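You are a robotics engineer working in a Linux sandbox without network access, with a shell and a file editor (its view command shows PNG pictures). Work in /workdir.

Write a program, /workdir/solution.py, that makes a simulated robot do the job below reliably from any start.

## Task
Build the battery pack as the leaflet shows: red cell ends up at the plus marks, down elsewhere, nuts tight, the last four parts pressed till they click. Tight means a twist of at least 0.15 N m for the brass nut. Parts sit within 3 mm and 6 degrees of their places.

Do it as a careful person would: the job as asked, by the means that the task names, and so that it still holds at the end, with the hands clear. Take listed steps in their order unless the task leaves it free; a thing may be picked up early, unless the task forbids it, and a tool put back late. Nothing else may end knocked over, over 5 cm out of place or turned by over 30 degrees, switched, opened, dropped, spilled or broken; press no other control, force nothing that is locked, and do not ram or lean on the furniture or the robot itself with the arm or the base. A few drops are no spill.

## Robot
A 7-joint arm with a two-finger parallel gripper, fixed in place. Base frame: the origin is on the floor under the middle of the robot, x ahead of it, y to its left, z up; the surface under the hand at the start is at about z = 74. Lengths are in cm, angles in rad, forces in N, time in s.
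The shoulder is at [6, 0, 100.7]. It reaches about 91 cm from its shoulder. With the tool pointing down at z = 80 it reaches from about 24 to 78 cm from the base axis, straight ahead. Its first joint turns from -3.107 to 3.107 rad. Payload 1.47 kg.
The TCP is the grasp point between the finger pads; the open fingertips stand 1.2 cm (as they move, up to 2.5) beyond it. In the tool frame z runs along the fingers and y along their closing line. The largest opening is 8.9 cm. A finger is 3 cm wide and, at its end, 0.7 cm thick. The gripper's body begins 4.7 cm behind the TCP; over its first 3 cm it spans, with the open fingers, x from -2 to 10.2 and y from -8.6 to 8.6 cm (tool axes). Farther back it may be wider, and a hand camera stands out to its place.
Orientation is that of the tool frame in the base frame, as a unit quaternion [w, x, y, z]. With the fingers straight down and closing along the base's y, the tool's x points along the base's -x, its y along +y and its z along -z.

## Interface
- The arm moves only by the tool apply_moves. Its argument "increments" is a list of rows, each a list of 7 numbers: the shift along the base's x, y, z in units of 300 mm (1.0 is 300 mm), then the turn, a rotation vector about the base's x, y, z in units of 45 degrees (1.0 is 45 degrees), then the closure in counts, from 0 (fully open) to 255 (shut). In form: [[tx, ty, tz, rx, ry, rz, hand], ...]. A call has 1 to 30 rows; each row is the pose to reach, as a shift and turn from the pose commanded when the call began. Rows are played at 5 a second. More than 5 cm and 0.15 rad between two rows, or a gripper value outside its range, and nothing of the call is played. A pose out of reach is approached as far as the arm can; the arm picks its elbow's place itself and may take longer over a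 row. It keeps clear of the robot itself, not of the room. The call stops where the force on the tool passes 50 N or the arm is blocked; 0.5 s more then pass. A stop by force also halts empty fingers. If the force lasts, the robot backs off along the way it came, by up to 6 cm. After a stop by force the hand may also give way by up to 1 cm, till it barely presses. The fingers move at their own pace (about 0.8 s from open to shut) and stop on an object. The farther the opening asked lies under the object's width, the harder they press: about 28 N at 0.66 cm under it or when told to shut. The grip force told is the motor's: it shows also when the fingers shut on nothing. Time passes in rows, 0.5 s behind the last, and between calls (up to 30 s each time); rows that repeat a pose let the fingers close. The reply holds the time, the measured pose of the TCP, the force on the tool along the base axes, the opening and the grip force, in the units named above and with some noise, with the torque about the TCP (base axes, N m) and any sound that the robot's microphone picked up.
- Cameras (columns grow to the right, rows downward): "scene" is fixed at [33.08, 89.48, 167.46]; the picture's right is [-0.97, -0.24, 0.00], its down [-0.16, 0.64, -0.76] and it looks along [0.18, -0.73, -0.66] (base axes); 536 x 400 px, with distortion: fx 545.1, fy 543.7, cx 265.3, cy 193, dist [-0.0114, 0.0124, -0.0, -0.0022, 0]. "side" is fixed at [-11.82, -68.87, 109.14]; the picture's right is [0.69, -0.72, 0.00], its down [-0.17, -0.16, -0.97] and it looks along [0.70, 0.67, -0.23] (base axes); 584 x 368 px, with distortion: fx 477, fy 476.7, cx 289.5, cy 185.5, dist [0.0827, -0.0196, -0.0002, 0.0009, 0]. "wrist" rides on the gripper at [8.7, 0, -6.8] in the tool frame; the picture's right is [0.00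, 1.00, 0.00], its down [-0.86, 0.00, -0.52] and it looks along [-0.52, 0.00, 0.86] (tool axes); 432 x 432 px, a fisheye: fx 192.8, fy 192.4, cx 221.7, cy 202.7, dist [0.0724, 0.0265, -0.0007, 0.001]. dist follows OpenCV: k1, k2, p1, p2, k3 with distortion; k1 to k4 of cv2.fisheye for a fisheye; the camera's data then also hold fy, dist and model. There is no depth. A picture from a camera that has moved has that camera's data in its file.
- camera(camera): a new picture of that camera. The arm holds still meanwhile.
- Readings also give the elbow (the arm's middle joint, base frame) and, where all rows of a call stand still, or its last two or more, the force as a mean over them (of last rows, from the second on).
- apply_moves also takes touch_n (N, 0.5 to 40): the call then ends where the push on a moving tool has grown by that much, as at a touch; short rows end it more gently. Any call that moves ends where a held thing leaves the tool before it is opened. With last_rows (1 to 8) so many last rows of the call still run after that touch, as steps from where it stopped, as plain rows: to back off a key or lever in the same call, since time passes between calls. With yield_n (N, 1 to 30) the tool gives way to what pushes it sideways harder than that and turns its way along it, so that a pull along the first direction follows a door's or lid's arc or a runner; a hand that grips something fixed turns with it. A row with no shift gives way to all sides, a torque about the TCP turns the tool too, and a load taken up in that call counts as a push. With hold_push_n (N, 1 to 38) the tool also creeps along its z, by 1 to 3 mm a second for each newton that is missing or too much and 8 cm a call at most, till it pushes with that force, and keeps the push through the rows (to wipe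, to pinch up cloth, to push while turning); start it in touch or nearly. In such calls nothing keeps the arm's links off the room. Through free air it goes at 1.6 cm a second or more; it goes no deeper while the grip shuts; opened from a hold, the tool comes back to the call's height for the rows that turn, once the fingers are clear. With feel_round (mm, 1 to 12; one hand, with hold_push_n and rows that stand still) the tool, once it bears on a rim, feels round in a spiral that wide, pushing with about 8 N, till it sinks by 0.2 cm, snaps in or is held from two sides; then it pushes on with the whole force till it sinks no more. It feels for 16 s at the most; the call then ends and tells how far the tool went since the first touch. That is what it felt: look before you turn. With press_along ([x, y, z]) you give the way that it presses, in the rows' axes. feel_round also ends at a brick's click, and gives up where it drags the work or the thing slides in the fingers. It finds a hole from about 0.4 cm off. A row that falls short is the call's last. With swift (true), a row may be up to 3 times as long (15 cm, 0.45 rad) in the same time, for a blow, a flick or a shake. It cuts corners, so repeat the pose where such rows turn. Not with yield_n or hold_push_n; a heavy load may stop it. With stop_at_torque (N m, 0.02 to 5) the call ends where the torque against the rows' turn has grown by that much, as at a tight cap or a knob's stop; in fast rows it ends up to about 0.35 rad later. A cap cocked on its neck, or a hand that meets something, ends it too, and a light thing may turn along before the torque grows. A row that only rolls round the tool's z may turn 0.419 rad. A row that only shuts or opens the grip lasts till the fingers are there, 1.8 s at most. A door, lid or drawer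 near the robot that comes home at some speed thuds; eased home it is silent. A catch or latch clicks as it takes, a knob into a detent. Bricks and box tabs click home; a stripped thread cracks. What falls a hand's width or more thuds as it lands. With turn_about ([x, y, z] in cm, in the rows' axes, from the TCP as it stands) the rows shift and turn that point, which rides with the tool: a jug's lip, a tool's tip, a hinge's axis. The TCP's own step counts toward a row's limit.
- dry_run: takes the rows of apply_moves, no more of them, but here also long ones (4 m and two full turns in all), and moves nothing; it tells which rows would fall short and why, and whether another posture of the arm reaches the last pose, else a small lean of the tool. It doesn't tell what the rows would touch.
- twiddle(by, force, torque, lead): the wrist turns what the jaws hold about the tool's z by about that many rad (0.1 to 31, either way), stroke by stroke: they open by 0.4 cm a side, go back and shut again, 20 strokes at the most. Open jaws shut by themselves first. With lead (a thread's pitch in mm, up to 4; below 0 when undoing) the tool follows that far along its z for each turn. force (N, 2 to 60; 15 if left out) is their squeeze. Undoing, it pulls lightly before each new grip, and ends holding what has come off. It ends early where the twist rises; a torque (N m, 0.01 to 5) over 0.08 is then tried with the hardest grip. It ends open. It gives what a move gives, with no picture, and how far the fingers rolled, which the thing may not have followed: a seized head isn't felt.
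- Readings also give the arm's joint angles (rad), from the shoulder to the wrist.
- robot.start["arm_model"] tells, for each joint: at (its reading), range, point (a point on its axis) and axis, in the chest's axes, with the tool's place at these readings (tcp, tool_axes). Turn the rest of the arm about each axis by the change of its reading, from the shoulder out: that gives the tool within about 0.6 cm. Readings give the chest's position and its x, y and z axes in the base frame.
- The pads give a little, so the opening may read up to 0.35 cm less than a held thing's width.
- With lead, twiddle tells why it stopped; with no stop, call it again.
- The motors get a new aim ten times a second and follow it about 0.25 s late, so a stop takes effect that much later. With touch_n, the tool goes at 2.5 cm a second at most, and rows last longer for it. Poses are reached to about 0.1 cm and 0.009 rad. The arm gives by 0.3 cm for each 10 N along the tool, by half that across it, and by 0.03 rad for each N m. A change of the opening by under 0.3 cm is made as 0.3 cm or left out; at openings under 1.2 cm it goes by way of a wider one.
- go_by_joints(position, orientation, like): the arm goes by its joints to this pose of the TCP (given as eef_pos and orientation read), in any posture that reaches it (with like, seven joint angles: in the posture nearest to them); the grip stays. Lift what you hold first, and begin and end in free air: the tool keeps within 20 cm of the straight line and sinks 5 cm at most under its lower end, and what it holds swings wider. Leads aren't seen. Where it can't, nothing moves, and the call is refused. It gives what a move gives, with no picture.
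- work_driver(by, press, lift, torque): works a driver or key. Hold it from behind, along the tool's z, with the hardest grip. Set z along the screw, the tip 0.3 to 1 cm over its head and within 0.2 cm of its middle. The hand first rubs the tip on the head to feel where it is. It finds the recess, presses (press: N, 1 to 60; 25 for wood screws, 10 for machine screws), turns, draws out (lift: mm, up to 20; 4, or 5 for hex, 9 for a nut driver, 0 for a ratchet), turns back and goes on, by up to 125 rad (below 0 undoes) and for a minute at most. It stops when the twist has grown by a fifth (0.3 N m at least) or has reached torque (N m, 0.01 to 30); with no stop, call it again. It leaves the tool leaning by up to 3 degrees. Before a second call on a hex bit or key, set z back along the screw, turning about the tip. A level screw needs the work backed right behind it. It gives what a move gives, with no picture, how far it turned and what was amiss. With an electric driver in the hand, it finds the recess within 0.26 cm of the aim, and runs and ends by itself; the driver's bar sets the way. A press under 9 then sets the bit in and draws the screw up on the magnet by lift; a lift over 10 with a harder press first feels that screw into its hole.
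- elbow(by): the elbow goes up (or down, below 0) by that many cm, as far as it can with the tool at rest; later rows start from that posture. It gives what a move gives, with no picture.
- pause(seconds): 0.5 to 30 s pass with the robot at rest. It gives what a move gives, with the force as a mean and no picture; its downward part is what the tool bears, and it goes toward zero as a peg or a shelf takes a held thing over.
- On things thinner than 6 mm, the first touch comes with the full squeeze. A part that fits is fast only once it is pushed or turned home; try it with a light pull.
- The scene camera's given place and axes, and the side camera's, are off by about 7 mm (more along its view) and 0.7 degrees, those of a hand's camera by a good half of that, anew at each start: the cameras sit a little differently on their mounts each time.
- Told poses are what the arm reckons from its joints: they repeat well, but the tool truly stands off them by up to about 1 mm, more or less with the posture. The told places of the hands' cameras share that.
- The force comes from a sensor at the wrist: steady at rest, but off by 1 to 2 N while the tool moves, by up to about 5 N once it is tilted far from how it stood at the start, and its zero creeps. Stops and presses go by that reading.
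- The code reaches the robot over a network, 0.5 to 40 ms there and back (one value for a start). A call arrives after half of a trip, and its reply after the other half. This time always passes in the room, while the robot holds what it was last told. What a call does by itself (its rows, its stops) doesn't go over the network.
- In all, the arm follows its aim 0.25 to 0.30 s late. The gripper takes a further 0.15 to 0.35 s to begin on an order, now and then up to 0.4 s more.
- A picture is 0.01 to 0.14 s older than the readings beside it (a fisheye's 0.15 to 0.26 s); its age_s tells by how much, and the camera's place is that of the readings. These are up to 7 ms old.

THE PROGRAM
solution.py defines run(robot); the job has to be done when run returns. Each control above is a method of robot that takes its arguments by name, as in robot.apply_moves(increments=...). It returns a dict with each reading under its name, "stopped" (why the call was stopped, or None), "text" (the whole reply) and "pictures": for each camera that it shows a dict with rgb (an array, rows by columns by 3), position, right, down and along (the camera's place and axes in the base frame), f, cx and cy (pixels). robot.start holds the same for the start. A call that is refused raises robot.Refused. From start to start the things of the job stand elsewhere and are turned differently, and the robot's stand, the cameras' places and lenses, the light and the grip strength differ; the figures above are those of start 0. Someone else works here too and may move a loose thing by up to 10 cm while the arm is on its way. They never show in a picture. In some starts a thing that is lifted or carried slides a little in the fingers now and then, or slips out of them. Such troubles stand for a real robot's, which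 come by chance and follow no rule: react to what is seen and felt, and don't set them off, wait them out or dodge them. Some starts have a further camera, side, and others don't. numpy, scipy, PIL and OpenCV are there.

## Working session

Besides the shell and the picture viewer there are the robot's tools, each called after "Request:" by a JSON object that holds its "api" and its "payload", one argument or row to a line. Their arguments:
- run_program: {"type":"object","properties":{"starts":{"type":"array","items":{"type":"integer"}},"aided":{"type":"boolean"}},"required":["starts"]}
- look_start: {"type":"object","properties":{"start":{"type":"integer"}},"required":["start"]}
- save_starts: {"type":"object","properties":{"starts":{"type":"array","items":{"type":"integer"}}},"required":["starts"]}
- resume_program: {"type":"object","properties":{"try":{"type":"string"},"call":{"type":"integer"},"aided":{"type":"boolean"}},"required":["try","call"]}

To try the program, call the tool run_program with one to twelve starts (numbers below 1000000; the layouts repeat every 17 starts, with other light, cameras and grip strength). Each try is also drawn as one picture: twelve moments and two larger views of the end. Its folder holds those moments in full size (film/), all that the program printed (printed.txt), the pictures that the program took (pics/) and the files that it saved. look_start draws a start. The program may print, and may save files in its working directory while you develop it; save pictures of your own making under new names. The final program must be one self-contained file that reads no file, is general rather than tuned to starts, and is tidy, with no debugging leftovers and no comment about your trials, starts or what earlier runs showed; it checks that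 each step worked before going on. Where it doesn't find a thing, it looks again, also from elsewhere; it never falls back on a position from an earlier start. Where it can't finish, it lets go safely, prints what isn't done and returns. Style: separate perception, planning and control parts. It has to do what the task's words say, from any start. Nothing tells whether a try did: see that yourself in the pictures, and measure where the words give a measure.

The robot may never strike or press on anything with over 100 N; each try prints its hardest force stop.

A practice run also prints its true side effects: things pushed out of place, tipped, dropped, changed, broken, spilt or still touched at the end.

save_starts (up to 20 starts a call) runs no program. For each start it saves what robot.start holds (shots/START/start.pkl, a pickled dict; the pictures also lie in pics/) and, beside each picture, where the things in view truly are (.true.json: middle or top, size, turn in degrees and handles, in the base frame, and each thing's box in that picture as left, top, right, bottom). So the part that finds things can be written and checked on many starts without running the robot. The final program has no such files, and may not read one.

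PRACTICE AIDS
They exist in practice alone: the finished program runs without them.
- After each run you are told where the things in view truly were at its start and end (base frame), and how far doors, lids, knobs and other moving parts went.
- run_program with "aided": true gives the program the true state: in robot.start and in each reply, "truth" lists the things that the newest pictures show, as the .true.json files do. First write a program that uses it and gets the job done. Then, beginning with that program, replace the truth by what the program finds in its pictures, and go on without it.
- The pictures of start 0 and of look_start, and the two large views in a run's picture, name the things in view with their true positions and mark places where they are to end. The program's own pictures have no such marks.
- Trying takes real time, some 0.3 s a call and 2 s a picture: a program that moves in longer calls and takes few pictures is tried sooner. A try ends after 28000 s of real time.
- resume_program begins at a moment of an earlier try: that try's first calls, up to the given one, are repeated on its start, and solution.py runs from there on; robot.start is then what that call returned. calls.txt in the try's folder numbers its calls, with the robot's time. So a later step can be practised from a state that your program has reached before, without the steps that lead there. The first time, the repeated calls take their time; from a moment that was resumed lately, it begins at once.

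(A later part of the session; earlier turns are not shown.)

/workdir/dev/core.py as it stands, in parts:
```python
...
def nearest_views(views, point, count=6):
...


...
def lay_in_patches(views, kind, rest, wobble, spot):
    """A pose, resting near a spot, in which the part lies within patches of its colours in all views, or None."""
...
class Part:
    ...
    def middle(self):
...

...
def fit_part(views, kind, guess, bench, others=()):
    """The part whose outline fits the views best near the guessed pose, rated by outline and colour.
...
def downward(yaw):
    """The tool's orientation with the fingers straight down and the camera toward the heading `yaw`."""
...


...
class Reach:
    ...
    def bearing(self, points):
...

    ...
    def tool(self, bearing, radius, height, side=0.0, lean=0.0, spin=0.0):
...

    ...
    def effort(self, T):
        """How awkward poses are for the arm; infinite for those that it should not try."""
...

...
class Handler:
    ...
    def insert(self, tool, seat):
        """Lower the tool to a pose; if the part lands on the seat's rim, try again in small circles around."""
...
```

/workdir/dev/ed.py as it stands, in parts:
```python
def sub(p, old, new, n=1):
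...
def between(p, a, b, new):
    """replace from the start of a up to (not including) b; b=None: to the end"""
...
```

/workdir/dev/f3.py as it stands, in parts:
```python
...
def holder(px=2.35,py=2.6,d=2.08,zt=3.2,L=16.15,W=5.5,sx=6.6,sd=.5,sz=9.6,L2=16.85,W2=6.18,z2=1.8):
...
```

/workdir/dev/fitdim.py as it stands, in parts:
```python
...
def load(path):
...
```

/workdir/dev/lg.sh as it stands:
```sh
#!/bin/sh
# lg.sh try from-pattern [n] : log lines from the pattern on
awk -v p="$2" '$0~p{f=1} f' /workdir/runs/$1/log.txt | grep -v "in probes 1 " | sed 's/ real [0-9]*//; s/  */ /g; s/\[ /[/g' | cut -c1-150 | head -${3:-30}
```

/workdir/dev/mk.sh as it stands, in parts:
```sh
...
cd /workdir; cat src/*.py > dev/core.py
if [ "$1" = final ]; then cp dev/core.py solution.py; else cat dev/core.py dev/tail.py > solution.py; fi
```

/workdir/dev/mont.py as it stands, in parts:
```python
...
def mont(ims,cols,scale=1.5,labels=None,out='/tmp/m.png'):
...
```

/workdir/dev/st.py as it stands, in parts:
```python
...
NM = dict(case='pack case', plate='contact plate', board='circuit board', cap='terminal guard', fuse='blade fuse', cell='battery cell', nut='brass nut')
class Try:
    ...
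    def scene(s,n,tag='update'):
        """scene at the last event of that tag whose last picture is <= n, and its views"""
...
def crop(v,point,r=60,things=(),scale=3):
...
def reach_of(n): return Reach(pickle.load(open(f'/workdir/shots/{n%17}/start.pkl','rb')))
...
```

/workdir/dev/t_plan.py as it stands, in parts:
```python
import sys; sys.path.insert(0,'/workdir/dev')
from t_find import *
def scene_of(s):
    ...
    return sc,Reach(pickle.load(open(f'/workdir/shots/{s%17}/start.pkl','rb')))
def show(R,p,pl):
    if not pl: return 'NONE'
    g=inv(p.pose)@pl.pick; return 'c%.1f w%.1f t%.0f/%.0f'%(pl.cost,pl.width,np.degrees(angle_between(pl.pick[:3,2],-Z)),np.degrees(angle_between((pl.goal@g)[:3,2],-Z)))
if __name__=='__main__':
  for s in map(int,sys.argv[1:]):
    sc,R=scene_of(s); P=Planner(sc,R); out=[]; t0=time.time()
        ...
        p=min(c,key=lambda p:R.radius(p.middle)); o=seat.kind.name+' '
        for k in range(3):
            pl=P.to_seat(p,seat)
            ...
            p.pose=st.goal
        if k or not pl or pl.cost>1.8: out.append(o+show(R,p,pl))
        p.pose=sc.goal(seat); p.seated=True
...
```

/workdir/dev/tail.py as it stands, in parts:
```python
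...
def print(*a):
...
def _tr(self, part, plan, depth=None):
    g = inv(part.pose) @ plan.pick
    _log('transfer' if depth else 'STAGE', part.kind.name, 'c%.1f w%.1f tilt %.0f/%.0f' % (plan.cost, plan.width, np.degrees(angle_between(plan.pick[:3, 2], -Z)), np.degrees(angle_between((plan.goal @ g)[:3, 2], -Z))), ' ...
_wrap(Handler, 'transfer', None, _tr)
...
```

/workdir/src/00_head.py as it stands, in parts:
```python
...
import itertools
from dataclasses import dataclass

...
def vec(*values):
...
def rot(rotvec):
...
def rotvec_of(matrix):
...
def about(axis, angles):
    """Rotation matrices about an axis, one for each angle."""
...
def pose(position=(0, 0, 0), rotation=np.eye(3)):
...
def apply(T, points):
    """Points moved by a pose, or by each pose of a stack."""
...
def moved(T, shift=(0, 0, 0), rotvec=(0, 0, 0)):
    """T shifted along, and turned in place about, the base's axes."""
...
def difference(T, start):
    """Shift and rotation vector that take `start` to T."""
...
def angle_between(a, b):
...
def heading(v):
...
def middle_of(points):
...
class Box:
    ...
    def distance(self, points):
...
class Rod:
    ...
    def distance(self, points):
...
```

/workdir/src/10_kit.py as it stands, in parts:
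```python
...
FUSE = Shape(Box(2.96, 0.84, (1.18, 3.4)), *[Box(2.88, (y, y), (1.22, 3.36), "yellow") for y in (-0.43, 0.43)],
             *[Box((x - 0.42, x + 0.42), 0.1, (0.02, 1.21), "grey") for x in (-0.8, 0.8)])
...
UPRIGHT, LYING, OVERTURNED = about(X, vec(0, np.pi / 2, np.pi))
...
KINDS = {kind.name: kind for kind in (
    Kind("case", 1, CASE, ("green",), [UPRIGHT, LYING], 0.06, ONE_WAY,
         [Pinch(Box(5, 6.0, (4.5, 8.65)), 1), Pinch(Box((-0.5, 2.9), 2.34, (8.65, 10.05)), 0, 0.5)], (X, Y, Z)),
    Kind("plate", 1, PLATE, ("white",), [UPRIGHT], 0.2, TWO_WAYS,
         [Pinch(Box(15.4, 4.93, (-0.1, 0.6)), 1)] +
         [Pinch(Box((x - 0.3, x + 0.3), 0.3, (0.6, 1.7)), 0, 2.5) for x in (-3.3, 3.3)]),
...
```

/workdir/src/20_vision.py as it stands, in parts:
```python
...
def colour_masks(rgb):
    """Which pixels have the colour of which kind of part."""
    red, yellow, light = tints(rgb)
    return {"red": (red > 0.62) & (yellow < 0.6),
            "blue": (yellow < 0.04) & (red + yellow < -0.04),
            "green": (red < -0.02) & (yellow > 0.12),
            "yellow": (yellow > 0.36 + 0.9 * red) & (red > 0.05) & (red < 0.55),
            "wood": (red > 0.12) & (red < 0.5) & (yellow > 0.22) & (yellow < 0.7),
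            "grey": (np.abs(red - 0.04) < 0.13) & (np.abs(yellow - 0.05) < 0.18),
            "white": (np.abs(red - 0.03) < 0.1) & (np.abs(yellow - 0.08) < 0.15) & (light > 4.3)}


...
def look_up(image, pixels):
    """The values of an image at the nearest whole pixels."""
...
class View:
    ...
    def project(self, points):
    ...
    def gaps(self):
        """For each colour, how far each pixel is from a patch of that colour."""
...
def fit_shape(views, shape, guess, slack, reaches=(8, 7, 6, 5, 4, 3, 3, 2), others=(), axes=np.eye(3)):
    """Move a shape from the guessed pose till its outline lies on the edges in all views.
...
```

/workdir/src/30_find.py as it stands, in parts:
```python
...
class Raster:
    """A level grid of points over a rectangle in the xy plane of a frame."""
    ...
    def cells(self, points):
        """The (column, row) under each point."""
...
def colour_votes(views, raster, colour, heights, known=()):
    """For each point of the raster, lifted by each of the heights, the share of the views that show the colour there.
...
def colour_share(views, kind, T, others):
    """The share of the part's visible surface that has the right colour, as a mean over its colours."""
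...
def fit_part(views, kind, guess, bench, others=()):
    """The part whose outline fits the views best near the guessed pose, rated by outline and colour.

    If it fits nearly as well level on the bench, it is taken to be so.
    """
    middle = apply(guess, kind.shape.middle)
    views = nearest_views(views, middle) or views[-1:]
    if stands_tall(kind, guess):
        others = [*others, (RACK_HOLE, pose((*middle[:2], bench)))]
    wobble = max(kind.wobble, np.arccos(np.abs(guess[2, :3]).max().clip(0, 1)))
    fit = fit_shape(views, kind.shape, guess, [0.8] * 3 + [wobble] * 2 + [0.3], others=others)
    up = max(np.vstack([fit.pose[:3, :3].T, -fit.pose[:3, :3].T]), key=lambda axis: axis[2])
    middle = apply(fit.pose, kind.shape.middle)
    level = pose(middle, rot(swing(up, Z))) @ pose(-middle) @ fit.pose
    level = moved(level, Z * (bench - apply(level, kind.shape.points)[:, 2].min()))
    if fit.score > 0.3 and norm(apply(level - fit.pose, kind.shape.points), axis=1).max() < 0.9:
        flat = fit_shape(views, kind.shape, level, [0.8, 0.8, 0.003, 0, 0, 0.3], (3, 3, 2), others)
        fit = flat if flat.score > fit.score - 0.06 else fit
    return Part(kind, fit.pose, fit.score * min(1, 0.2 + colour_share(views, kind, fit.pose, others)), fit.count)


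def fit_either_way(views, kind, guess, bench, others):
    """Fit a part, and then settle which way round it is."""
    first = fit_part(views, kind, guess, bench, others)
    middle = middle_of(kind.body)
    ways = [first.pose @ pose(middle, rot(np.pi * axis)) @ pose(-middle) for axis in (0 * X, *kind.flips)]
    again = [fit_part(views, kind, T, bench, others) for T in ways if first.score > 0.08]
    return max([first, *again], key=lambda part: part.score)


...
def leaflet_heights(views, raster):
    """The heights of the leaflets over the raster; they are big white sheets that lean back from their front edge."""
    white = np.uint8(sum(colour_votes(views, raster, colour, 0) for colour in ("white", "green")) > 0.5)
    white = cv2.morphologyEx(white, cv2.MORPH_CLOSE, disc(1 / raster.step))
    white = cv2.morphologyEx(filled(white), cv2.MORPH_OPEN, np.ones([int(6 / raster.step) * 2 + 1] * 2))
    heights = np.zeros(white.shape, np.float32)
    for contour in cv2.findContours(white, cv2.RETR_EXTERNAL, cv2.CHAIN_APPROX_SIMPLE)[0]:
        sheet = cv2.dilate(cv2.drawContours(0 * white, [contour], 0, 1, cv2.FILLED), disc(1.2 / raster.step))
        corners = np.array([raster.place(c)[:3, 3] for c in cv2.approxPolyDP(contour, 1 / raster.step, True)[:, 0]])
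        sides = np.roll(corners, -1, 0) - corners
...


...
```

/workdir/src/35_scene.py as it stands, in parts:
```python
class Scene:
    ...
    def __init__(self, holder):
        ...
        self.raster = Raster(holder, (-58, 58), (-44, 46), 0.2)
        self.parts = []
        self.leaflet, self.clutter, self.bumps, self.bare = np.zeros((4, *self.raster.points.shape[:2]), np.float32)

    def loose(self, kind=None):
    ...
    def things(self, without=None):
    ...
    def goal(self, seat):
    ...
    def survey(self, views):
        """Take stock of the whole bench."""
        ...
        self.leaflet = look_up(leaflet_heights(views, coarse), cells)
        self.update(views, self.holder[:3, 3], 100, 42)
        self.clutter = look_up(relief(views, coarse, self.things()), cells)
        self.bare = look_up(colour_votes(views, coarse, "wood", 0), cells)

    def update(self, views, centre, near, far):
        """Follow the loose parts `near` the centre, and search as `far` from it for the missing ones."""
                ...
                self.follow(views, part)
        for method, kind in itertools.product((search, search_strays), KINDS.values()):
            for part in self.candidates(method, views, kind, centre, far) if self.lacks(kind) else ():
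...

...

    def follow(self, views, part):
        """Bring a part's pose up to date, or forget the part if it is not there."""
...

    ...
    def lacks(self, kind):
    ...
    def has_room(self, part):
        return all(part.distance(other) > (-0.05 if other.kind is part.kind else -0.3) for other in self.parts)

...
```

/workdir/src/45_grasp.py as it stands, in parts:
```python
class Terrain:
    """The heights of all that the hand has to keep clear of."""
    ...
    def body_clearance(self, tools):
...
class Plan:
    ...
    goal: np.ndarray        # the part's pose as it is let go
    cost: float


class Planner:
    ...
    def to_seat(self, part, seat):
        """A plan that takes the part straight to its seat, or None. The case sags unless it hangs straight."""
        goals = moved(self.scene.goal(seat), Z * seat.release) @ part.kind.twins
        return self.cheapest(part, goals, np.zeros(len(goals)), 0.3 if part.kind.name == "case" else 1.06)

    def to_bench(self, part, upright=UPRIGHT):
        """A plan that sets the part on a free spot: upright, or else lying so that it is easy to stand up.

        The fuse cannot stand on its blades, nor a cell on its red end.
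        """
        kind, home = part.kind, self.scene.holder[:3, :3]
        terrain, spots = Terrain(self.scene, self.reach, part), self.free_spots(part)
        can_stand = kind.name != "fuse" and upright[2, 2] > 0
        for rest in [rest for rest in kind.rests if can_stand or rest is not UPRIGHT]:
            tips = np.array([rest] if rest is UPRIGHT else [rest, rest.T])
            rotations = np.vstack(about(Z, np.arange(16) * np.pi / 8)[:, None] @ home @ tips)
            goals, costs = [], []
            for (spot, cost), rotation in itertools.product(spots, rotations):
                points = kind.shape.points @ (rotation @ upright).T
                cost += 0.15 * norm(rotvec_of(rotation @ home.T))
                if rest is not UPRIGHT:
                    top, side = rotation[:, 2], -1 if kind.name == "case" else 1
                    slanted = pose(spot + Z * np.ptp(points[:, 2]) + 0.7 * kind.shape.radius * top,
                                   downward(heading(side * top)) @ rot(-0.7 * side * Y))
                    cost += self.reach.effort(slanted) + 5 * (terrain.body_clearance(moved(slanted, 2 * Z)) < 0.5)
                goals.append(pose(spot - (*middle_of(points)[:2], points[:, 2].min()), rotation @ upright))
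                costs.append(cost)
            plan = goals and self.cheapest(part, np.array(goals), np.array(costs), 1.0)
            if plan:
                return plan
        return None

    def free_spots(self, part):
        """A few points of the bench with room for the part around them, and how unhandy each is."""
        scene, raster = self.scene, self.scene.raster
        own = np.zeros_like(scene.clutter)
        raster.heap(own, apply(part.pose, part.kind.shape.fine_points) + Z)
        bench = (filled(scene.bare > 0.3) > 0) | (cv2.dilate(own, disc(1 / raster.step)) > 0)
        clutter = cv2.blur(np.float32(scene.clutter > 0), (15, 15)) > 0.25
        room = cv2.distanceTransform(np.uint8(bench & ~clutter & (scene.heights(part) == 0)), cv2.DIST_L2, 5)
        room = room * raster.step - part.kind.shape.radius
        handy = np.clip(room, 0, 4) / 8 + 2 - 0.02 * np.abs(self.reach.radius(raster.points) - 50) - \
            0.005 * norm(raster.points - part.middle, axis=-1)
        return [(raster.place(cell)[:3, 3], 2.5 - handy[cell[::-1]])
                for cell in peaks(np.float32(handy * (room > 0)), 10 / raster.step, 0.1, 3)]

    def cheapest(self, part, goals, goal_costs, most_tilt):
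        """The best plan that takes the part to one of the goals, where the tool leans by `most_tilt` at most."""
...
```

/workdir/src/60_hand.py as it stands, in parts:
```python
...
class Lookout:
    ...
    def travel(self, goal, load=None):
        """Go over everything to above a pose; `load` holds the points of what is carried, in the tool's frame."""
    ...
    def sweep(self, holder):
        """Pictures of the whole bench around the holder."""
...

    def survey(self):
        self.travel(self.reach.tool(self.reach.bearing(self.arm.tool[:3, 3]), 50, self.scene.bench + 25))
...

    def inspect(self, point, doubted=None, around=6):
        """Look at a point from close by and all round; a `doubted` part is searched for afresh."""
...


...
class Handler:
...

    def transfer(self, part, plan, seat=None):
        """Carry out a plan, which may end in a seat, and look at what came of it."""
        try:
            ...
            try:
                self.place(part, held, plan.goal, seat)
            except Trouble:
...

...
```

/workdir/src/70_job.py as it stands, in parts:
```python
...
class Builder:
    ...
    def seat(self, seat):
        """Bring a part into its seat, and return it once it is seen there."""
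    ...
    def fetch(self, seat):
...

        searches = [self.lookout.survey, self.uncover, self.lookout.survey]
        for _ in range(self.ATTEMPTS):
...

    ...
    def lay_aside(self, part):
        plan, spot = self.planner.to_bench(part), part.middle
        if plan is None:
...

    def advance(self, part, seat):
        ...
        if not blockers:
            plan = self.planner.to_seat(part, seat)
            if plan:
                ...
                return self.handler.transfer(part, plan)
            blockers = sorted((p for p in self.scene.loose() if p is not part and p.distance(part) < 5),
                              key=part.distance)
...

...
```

View /tmp/m.png

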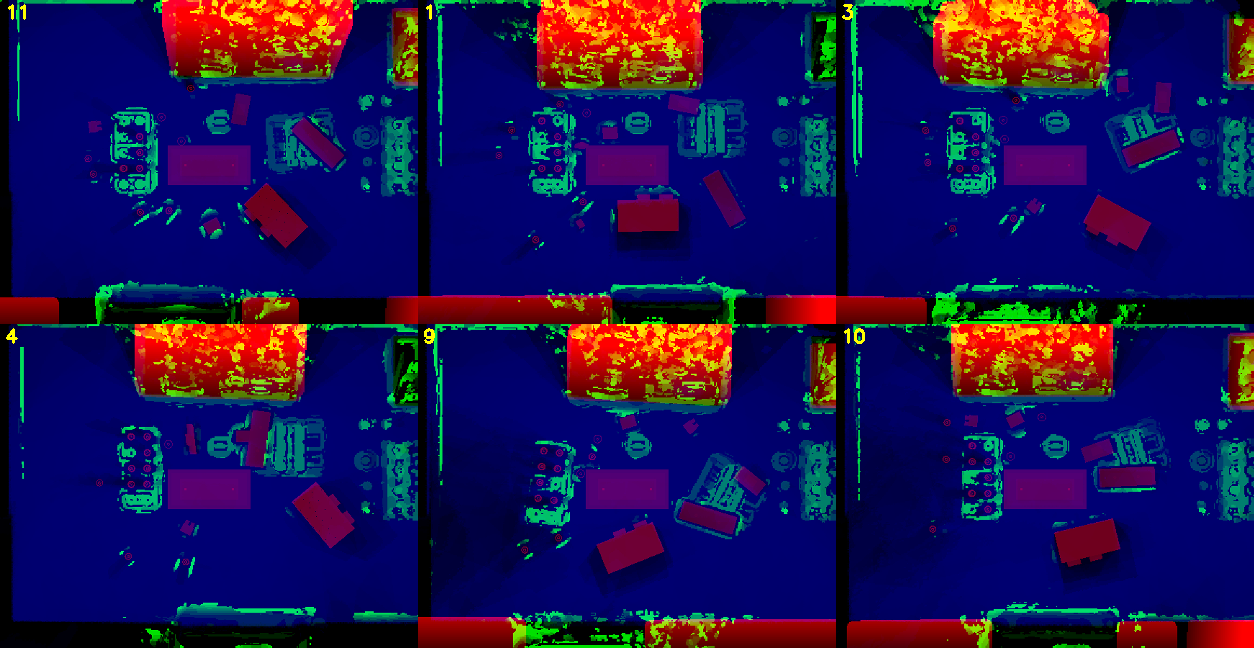

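```bash
cd /workdir && cat > /tmp/a.py <<'E'
import sys; sys.path.insert(0,'/workdir/dev')
from st import *
t=Try('029_start1'); sc,V,x=t.scene(20); K=KINDS['fuse']
best=max((fit_part(V,K,pose((26.8,-36.3,74.45),about(Z,np.radians(-61)+k*np.pi)@LYING)@pose(-FUSE.middle),sc.bench) for k in (0,1)),key=lambda p:p.score); print(best)
near=nearest_views(V,best.middle); spot=apply(best.pose,middle_of(K.body)); spot[2]=sc.bench
g=lay_in_patches(near,K,LYING,K.wobble,spot); print(Part(K,g), difference(g,best.pose))
ims=[crop(v,best.middle,25,[(FUSE,best.pose)],4) for v in near]
for v in near:
    m=np.uint8(v.gaps['yellow']==0)*200+np.uint8(~v.clear)*50; ims.append(cv2.cvtColor(cv2.resize(cv2.getRectSubPix(m,(50,50),tuple(map(float,v.project(best.middle)))),None,fx=4,fy=4,interpolation=0),cv2.COLOR_GRAY2BGR))
mont(ims,len(near),1,[v.n for v in near]*2)
E
OMP_NUM_THREADS=1 python /tmp/a.py; head -qn1 runs/029_start*/log.txt | cut -c10-130
```

```text
fuse[ 26.72 -36.34  74.47] t90 s0.80
fuse[ 25.62 -37.01  74.83] t100 s1.00 [-3.96 -2.48  0.66 -0.26 -0.07 -3.  ]
survey case83 plat99 boar90 cap97 fuse53 cell90 cell89 cell88 cell86 cell82 cell80 cell80 cell78 cell75 cell74 nut89 nut6
survey case68 plat99 boar89 cap96 fuse82 cell91 cell90 cell88 cell86 cell81 cell78 cell77 cell76 cell75 cell71 nut94 nut8
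survey case77 plat98 boar89 cap97 fuse91 cell85 cell78 cell75 cell74 cell70 cell68 cell63 cell61 cell48 nut90 nut85 holde
survey case80 plat98 boar87 cap98 fuse87 cell87 cell86 cell84 cell82 cell81 cell78 cell78 cell78 cell75 cell74 nut90 nut9
survey case88 plat99 boar87 cap98 fuse97 cell87 cell87 cell80 cell78 cell77 cell76 cell76 cell73 cell70 cell68 nut86 nut7
survey case91 plat99 boar50 cap95 fuse90 cell89 cell87 cell81 cell77 cell76 cell74 cell73 cell70 cell70 cell64 nut87 hold
survey case86 plat99 boar91 cap54 fuse97 cell85 cell85 cell84 cell82 cell79 cell79 cell77 cell76 cell76 cell69 nut92 nut9
survey case87 plat99 boar86 cap98 fuse85 cell89 cell85 cell85 cell85 cell79 cell79 cell78 cell74 cell71 cell67 nut89 nut8
```

View /tmp/m.png

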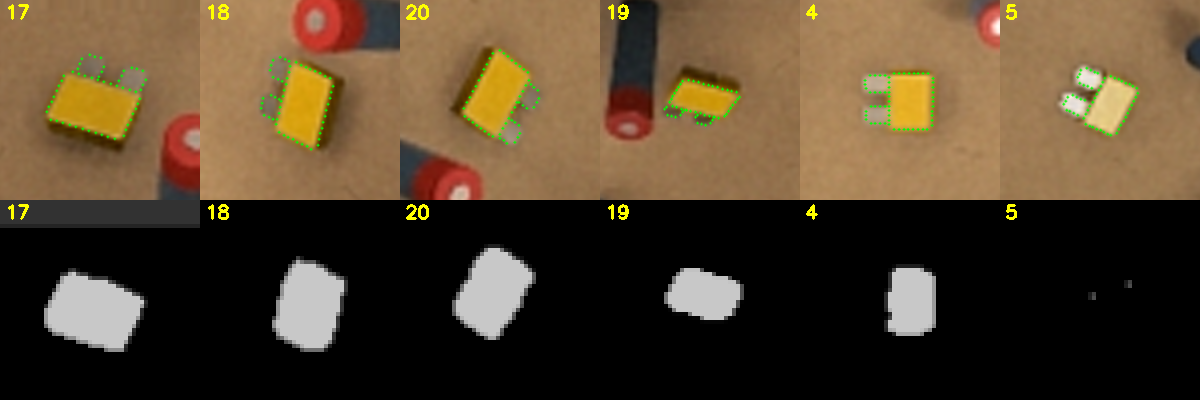

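```bash
cd /workdir && python - <<'E'
import sys; sys.path.insert(0,'dev')
from ed import *
between('src/30_find.py',"    if fit.score > 0.3 and norm(apply(level","def fit_either_way",'''    if fit.score > 0.1 and norm(apply(level - fit.pose, kind.shape.points), axis=1).max() < 2.2 - 1.5 * fit.score:
        flat = fit_shape(views, kind.shape, level, [0.8, 0.8, 0.003, 0, 0, 0.3], (6, 4, 3, 3, 2), others)
        fit = flat if flat.score > fit.score - 0.06 else fit
    sunk = apply(fit.pose, kind.shape.points)[:, 2].min() < bench - 0.6
    trust = min(1, 0.2 + colour_share(views, kind, fit.pose, others)) / (1 + sunk)
    return Part(kind, fit.pose, fit.score * trust, fit.count)


''')
sub('src/20_vision.py','''"grey": (np.abs(red - 0.04) < 0.13) &''','''"grey": (np.abs(red - 0.06) < 0.16) &''')
sub('src/30_find.py','''    """The heights of the leaflets over the raster; they are big white sheets that lean back from their front edge."""
    white = np.uint8(sum(colour_votes(views, raster, colour, 0) for colour in ("white", "green")) > 0.5)
''','''    """The heights of the leaflets over the raster: big white sheets behind the work that lean back."""
    white = sum(colour_votes(views, raster, colour, 0) for colour in ("white", "green")) > 0.5
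    white = np.uint8(white & (apply(inv(raster.frame), raster.points)[..., 1] > 5))
''')
between('src/35_scene.py',"        for method, kind in itertools.product(","    def follow(self",'''        for method in (search, search_strays):
            kinds = [kind for kind in KINDS.values() if self.lacks(kind)]
            for part in self.candidates(method, views, kinds, centre, far):
                if self.lacks(part.kind) and self.has_room(part):
                    (self.parts if part.score > self.CONVINCING else self.hints).append(part)

    def candidates(self, method, views, kinds, centre, far, without=None):
        """The finds of a search, the likeliest first."""
        raster = Raster(pose((*centre[:2], self.bench), self.holder[:3, :3]), (-far, far), (-far, far), 0.4)
        allowed = look_up(self.leaflet, self.raster.cells(raster.points)) < 1.5
        found = [part for kind in kinds for part in method(views, kind, raster, allowed, self.things(without))]
        return sorted((part for part in found if part.score > 0.2), key=lambda part: -part.score)

    def reconsider(self, views, part):
        """Try whether a part that was seen from afar lies in some quite other way, or is another part of its colour."""
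        known = fit_part(views, part.kind, part.pose, self.bench, self.things(part))
        kinds = [kind for kind in KINDS.values() if kind is part.kind or
                 known.score < 0.7 and kind.colours == part.kind.colours]
        fresh = self.candidates(search, views, kinds, part.middle, 2 * part.kind.shape.radius, part)
        best = max([known, *(p for p in fresh if p.distance(part) < 0)], key=lambda p: p.score)
        if best.kind is part.kind:
            part.pose = best.pose
        else:
            self.parts.remove(part)

''')
sub('src/35_scene.py',"        self.parts = []\n","        self.parts = []\n        self.hints = []         # finds that were too doubtful to count\n")
sub('src/35_scene.py',"(-0.05 if other.kind is part.kind else -0.3) for other in self.parts)","(-0.05 if other.kind.colours == part.kind.colours else -0.3)\n                   for other in self.parts)")
sub('src/70_job.py',"[self.lookout.survey, self.uncover, self.lookout.survey]","[look_around, self.uncover, look_around]")
sub('src/70_job.py',"        searches = [look","        look_around = functools.partial(self.lookout.look_for, seat.kind)\n        searches = [look")
between('src/60_hand.py',"    def survey(self):","    def inspect(",'''    def look_for(self, kind):
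        """Take stock of the bench anew, and then look closely at whatever resembles a missing part."""
        scene = self.scene
        self.travel(self.reach.tool(self.reach.bearing(self.arm.tool[:3, 3]), 50, scene.bench + 25))
        scene.survey(self.sweep(scene.holder))
        spots = [hint.middle for hint in scene.hints if hint.kind is kind][:6] + [scene.holder[:3, 3]]
        for index, spot in enumerate(spots):
            if scene.lacks(kind) and all(norm((spot - earlier)[:2]) > 4 for earlier in spots[:index]):
                self.inspect(spot)

''')
sub('src/35_scene.py',"        self.update(views, self.holder[:3, 3], 100, 42)\n","        self.hints = []\n        self.update(views, self.holder[:3, 3], 100, 42)\n")
# follow-up check of lying goals
between('src/45_grasp.py',"    def to_bench(","    def free_spots(",'''    def to_bench(self, part, upright=UPRIGHT):
        """Yield plans that set the part on a free spot: upright, or else lying so that it is easy to stand up.

        The fuse cannot stand on its blades, nor a cell on its red end.
        """
        kind, home = part.kind, self.scene.holder[:3, :3]
        terrain, spots = Terrain(self.scene, self.reach, part), self.free_spots(part)
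        can_stand = kind.name != "fuse" and upright[2, 2] > 0
        for rest in [rest for rest in kind.rests if spots and (can_stand or rest is not UPRIGHT)]:
            tips = np.array([rest] if rest is UPRIGHT else [rest, rest.T])
            rotations = np.vstack(about(Z, np.arange(16) * np.pi / 8)[:, None] @ home @ tips)
            goals, costs = [], []
            for (spot, cost), rotation in itertools.product(spots, rotations):
                points = kind.shape.points @ (rotation @ upright).T
                cost += 0.15 * norm(rotvec_of(rotation @ home.T))
                if rest is not UPRIGHT:
                    top, side = rotation[:, 2], -1 if kind.name == "case" else 1
                    slanted = pose(spot + Z * np.ptp(points[:, 2]) + 0.7 * kind.shape.radius * top,
                                   downward(heading(side * top)) @ rot(-0.7 * side * Y))
                    cost += self.reach.effort(slanted) + 5 * (terrain.body_clearance(moved(slanted, 2 * Z)) < 0.5)
                goals.append(pose(spot - (*middle_of(points)[:2], points[:, 2].min()), rotation @ upright))
                costs.append(cost)
            goals, costs = np.array(goals), np.array(costs)
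            for _ in range(1 if rest is UPRIGHT else 4):
                plan = self.cheapest(part, goals, costs, 1.0)
                if plan is None:
                    break
                yield plan
                costs[(norm(goals[:, :3, 3] - plan.goal[:3, 3], axis=1) < 5) &
                      (goals[:, :3, 2] @ plan.goal[:3, 2] > 0.9)] = np.inf

    def next_step(self, part, seat, depth=2):
        """A plan that takes the part to its seat, or else the first of up to `depth` that lead to one; or None."""
        plan, now = self.to_seat(part, seat), part.pose
        for step in self.to_bench(part, seat.pose[:3, :3]) if depth and not plan else ():
            part.pose = step.goal
            leads_on = self.next_step(part, seat, depth - 1)
            part.pose = now
            if leads_on:
                return step
        return plan

''')
sub('src/45_grasp.py',"    cost: float\n","    cost: float\n    seat: Seat = None       # the seat that the goal lies in, if any\n")
sub('src/45_grasp.py','''        return self.cheapest(part, goals, np.zeros(len(goals)), 0.3 if part.kind.name == "case" else 1.06)''','''        plan = self.cheapest(part, goals, np.zeros(len(goals)), 0.3 if part.kind.name == "case" else 1.06)
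        return plan and replace(plan, seat=seat)''')
sub('src/00_head.py',"import dataclass","import dataclass, replace")
between('src/70_job.py',"            plan = self.planner.to_seat(part, seat)","            blockers = sorted",'''            plan = self.planner.next_step(part, seat)
            if plan:
                return self.handler.transfer(part, plan)
''')
sub('src/70_job.py',"self.planner.to_bench(part), part.middle","next(self.planner.to_bench(part, about(X, np.pi * (part.pose[2, 2] < -0.7))), None), part.middle")
sub('src/60_hand.py',"def transfer(self, part, plan, seat=None):\n        \"\"\"Carry out a plan, which may end in a seat, and","def transfer(self, part, plan):\n        \"\"\"Carry out a plan, and")
sub('src/60_hand.py',"plan.goal, seat)","plan.goal, plan.seat)")
sub('dev/tail.py',"'transfer' if depth","'transfer' if plan.seat")
between('dev/t_plan.py',"        for k in range(3):","        if k or not pl",'''        for k in range(4):
            pl=P.next_step(p,seat)
            if not pl or pl.seat: break
            o+='stage '+show(R,p,pl)+' > '; p.pose=pl.goal
''')
between('dev/t_plan.py',"from t_find","def show(",'''from st import *
def scene_of(name):
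    return Try(name).scene(20,'after')[0], reach_of(int(name.split('start')[1]))
''')
sub('dev/t_plan.py',"map(int,sys.argv[1:])","sys.argv[1:]")
E
sh dev/mk.sh
cat > dev/t_survey.py <<'E'
"""Redo the first survey of tries and compare with the truth of that layout."""
import sys; sys.path.insert(0,'/workdir/dev')
from st import *
def truth_of(n):
    T=[]
    for f in glob.glob(f'/workdir/shots/{n%17}/pics/*.true.json'):
        j=json.load(open(f)); T+=j if isinstance(j,list) else [x for v in j.values() if isinstance(v,list) for x in v]
    return [t for t in T if isinstance(t,dict) and 'centre' in t]
if __name__=='__main__':
  for name in sys.argv[1:]:
    t=Try(name); sc,V,x=t.scene(20); t0=time.time(); sc.survey(V); T=truth_of(int(name.split('start')[1])); out=[]
    for p in sc.parts:
        c=[x for x in T if x['name']==NM[p.kind.name]]
        x=min(c,key=lambda x:norm(vec(*x['centre'])-p.middle),default=None)
        e=(norm(vec(*x['centre'])-p.middle),abs(np.degrees(angle_between(p.pose[:3,2],Z))-x['tilt'])) if x else (0,0)
        if p.score<.6 or e[0]>.4 or e[1]>6: out.append('%r e%.1f/%.0f'%(p,*e))
    print(name,'%.0fs'%(time.time()-t0),'lacks',[k for k in KINDS if sc.lacks(KINDS[k])],'; '.join(out),flush=True)
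    t.S['maps']=[np.float16(m) for m in (sc.leaflet,sc.clutter,sc.bare)]; e=t.ev[1]; t.ev[1]=(e[0],e[1],e[2],[(p.kind.name,p.pose,p.score,False) for p in sc.parts],e[4]); pickle.dump(t.S,open(t.dir+'/state.pkl','wb'))
E
cat > dev/par.sh <<'E'
#!/bin/sh
# par.sh script args... : two at a time
s=$1; shift; echo "$@" | tr ' ' '\n' | sed 's#runs/##' | OMP_NUM_THREADS=1 xargs -P2 -n1 python $s
E
chmod +x dev/par.sh; dev/par.sh dev/t_survey.py runs/029* runs/025*
```

```text
029_start10 30s lacks [] 
029_start1 32s lacks [] fuse[ 25.96 -36.96  75.69] t170 s0.45 e1.7/80
029_start11 27s lacks ['cell'] cell[55.09 25.21 77.14] t0 s0.47 e0.1/0
029_start2 31s lacks [] 
029_start3 28s lacks [] 
029_start4 30s lacks ['nut'] board[71.44 18.38 76.65] t70 s0.50 e1.6/30
029_start8 26s lacks [] cap[36.21 -1.13 75.42] t20 s0.54 e0.0/0
029_start9 29s lacks [] 
025_start12 29s lacks [] 
025_start16 30s lacks [] 
025_start5 27s lacks ['cell'] board[ 80.7  -30.71  74.56] t0 s0.78 e0.4/4
025_start7 27s lacks [] plate[ 59.91 -16.54  74.87] t0 s0.96 e0.3/7
```

```bash
cd /workdir && timeout 570 dev/par.sh dev/t_plan.py runs/029* runs/025*
```

```text
029_start10 14s cell c2.1 w1.8 t23/22; case stage c2.1 w3.4 t0/0 > stage c3.3 w3.4 t52/38 > c0.4 w6.0 t0/0; fuse c4.3 w2.9 t38/53
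029_start1 23s case stage c2.8 w3.4 t0/0 > stage c3.6 w3.4 t52/38 > c0.5 w6.0 t0/0; fuse NONE
029_start11 14s cell MISSING; plate c2.8 w0.6 t7/8; case stage c1.9 w3.4 t0/0 > stage c3.3 w3.4 t52/38 > c0.4 w6.0 t0/0; fuse stage c1.3 w2.9 t0/0 > c3.4 w2.9 t38/52
029_start3 19s board c4.1 w2.0 t39/45; case stage c3.3 w3.4 t53/38 > c0.4 w6.0 t0/0; cap c3.8 w3.1 t37/38; fuse stage c2.3 w2.9 t0/0 > c3.4 w2.9 t38/52
029_start2 25s case stage c2.6 w3.4 t0/0 > stage c3.5 w3.4 t52/38 > c0.4 w6.0 t0/0; fuse stage c2.4 w2.9 t8/8 > c3.4 w2.9 t38/52
029_start4 21s nut MISSING; board c3.0 w2.8 t25/45; case stage c2.6 w3.4 t0/0 > stage c3.8 w3.4 t37/53 > c0.4 w6.0 t0/0; fuse stage c2.2 w2.9 t0/0 > c3.5 w2.9 t38/52
029_start8 26s cell c2.3 w1.8 t23/22; plate c3.1 w0.6 t10/15; cap c1.8 w3.1 t5/15; fuse stage c4.3 w2.9 t29/15 > c3.7 w2.9 t38/52
025_start12 10s cap c2.2 w4.1 t22/22; fuse c3.3 w2.9 t60/30
029_start9 33s case stage c3.0 w3.4 t0/0 > stage c3.9 w3.4 t45/45 > c0.4 w6.0 t0/0; fuse stage c4.0 w2.9 t23/23 > c3.7 w2.9 t30/60
025_start16 24s case stage c3.2 w3.4 t7/8 > stage c4.0 w3.4 t52/38 > c0.4 w6.0 t0/0; fuse stage c2.1 w2.9 t0/0 > c3.4 w2.9 t38/52
025_start5 14s cell MISSING; cell MISSING; board c2.2 w2.8 t30/30; case stage c3.9 w3.4 t37/53 > c0.4 w6.0 t0/0; fuse stage c2.1 w2.9 t8/7 > c3.4 w2.9 t38/52
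025_start7 18s case stage c4.0 w3.4 t45/45 > c0.4 w6.0 t0/0; fuse stage c2.1 w2.9 t7/7 > c3.5 w2.9 t38/53
```

```bash
cd /workdir && cat > /tmp/a.py <<'E'
import sys; sys.path.insert(0,'/workdir/dev')
from t_survey import *
import core
def trace(name,k,at):
    t=Try(name); sc,V,x=t.scene(20); fp=core.fit_part; lp=core.lay_in_patches
    def f(views,kind,guess,bench,others=()):
        r=fp(views,kind,guess,bench,others)
        if norm(r.middle[:2]-at)<2.5: print('   ',Part(kind,guess),'->',r,r.evidence,'yaw %.0f'%np.degrees(heading(r.pose[:3,0])))
        return r
    def l(views,kind,rest,w,spot):
        r=lp(views,kind,rest,w,spot)
        if norm(spot[:2]-at)<2.5: print(' spot',spot,rest[2,2].round(),r is not None,[v.n for v in views])
        return r
    core.fit_part=f; core.lay_in_patches=l; sc.candidates(search,V,[KINDS[k]],x[0],42); core.fit_part=fp; core.lay_in_patches=lp
if __name__=='__main__':
  for name in ('029_start11','025_start5'):
    sc=Try(name).scene(20,'after')[0]
    for x in {tuple(x['centre']) for x in truth_of(int(name.split('start')[1])) if x['name']=='battery cell'}:
        if min(norm(p.middle-x)+(p.score<.5) for p in sc.parts)>.9: print(name,x); trace(name,'cell',vec(*x[:2]))
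  trace('029_start1','fuse',vec(26.5,-36.5))
E
cp /tmp/a.py dev/trace.py; OMP_NUM_THREADS=1 python /tmp/a.py
```

```text
029_start11 (55.0, 25.3, 77.2)
 spot [55.17 24.22 73.92] 1.0 True [5, 4, 6, 20, 7, 15]
    cell[55.2  25.27 77.18] t1 s1.00 -> cell[55.09 25.21 77.14] t0 s0.47 127 yaw 1
    cell[55.09 25.21 77.14] t0 s1.00 -> cell[55.09 25.21 77.14] t0 s0.47 127 yaw 1
    cell[55.09 25.21 77.12] t180 s1.00 -> cell[54.84 25.19 76.46] t180 s0.10 98 yaw 1
    cell[55.16 25.29 77.16] t1 s1.00 -> cell[55.1  25.22 77.15] t0 s0.43 100 yaw -1
    cell[55.1  25.22 77.15] t0 s1.00 -> cell[55.1  25.21 77.15] t0 s0.43 100 yaw -1
    cell[55.1  25.22 77.13] t180 s1.00 -> cell[54.65 25.24 77.15] t180 s0.17 83 yaw -1
 spot [54.77 25.42 73.92] 0.0 True [5, 4, 6, 18, 20, 7]
    cell[57.68 26.11 74.8 ] t90 s1.00 -> cell[57.01 25.89 74.8 ] t90 s0.12 159 yaw -163
 spot [55.17 27.02 73.92] 0.0 False [5, 6, 4, 7, 20, 15]
 spot [55.17 23.82 73.92] 0.0 False [5, 4, 18, 20, 6, 7]
029_start11 (69.9, 16.7, 77.8)
 spot [69.98 17.04 73.91] 1.0 False [17, 7, 19, 16, 4, 14]
 spot [70.38 18.64 73.91] 1.0 False [7, 17, 16, 19, 4, 14]
 spot [70.38 18.24 73.91] 0.0 False [17, 7, 19, 16, 4, 14]
    cell[68.97 17.21 74.9 ] t91 s1.00 -> cell[69.08 17.05 74.8 ] t90 s0.06 177 yaw -136
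025_start5 (56.7, 17.3, 77.8)
 spot [56.76 17.27 73.91] 1.0 False [18, 17, 4, 16, 7, 5]
 spot [56.36 18.87 73.91] 1.0 False [18, 17, 4, 16, 7, 5]
 spot [56.76 18.47 73.91] 0.0 False [18, 17, 4, 16, 7, 5]
025_start5 (56.7, 21.7, 77.8)
 spot [56.76 22.07 73.91] 1.0 False [18, 17, 4, 7, 5, 6]
 spot [56.36 23.67 73.91] 1.0 False [18, 17, 4, 5, 7, 6]
 spot [57.16 20.47 73.91] 1.0 False [18, 17, 4, 7, 16, 5]
 spot [56.76 20.87 73.91] 0.0 False [18, 17, 4, 7, 16, 5]
 spot [ 26.1  -36.6   74.04] 0.0 True [17, 20, 18, 19, 4, 3]
    fuse[ 26.17 -37.71  75.18] t87 s1.00 -> fuse[ 26.34 -37.69  75.04] t84 s0.37 173 yaw -146
    fuse[ 26.34 -37.69  75.04] t84 s1.00 -> fuse[ 26.36 -37.66  74.99] t83 s0.37 169 yaw -145
    fuse[ 25.75 -36.7   75.16] t96 s1.00 -> fuse[ 25.75 -36.67  75.13] t98 s0.37 163 yaw -144
 spot [ 25.3  -37.4   74.04] 1.0 True [17, 20, 18, 19, 4, 3]
    fuse[ 25.89 -37.    74.64] t4 s1.00 -> fuse[ 25.89 -36.81  74.37] t6 s0.18 138 yaw -55
    fuse[ 25.89 -36.81  74.37] t6 s1.00 -> fuse[ 25.89 -36.8   74.36] t8 s0.18 128 yaw -59
    fuse[ 26.   -36.86  75.52] t174 s1.00 -> fuse[ 25.96 -36.96  75.69] t170 s0.45 174 yaw -57
```

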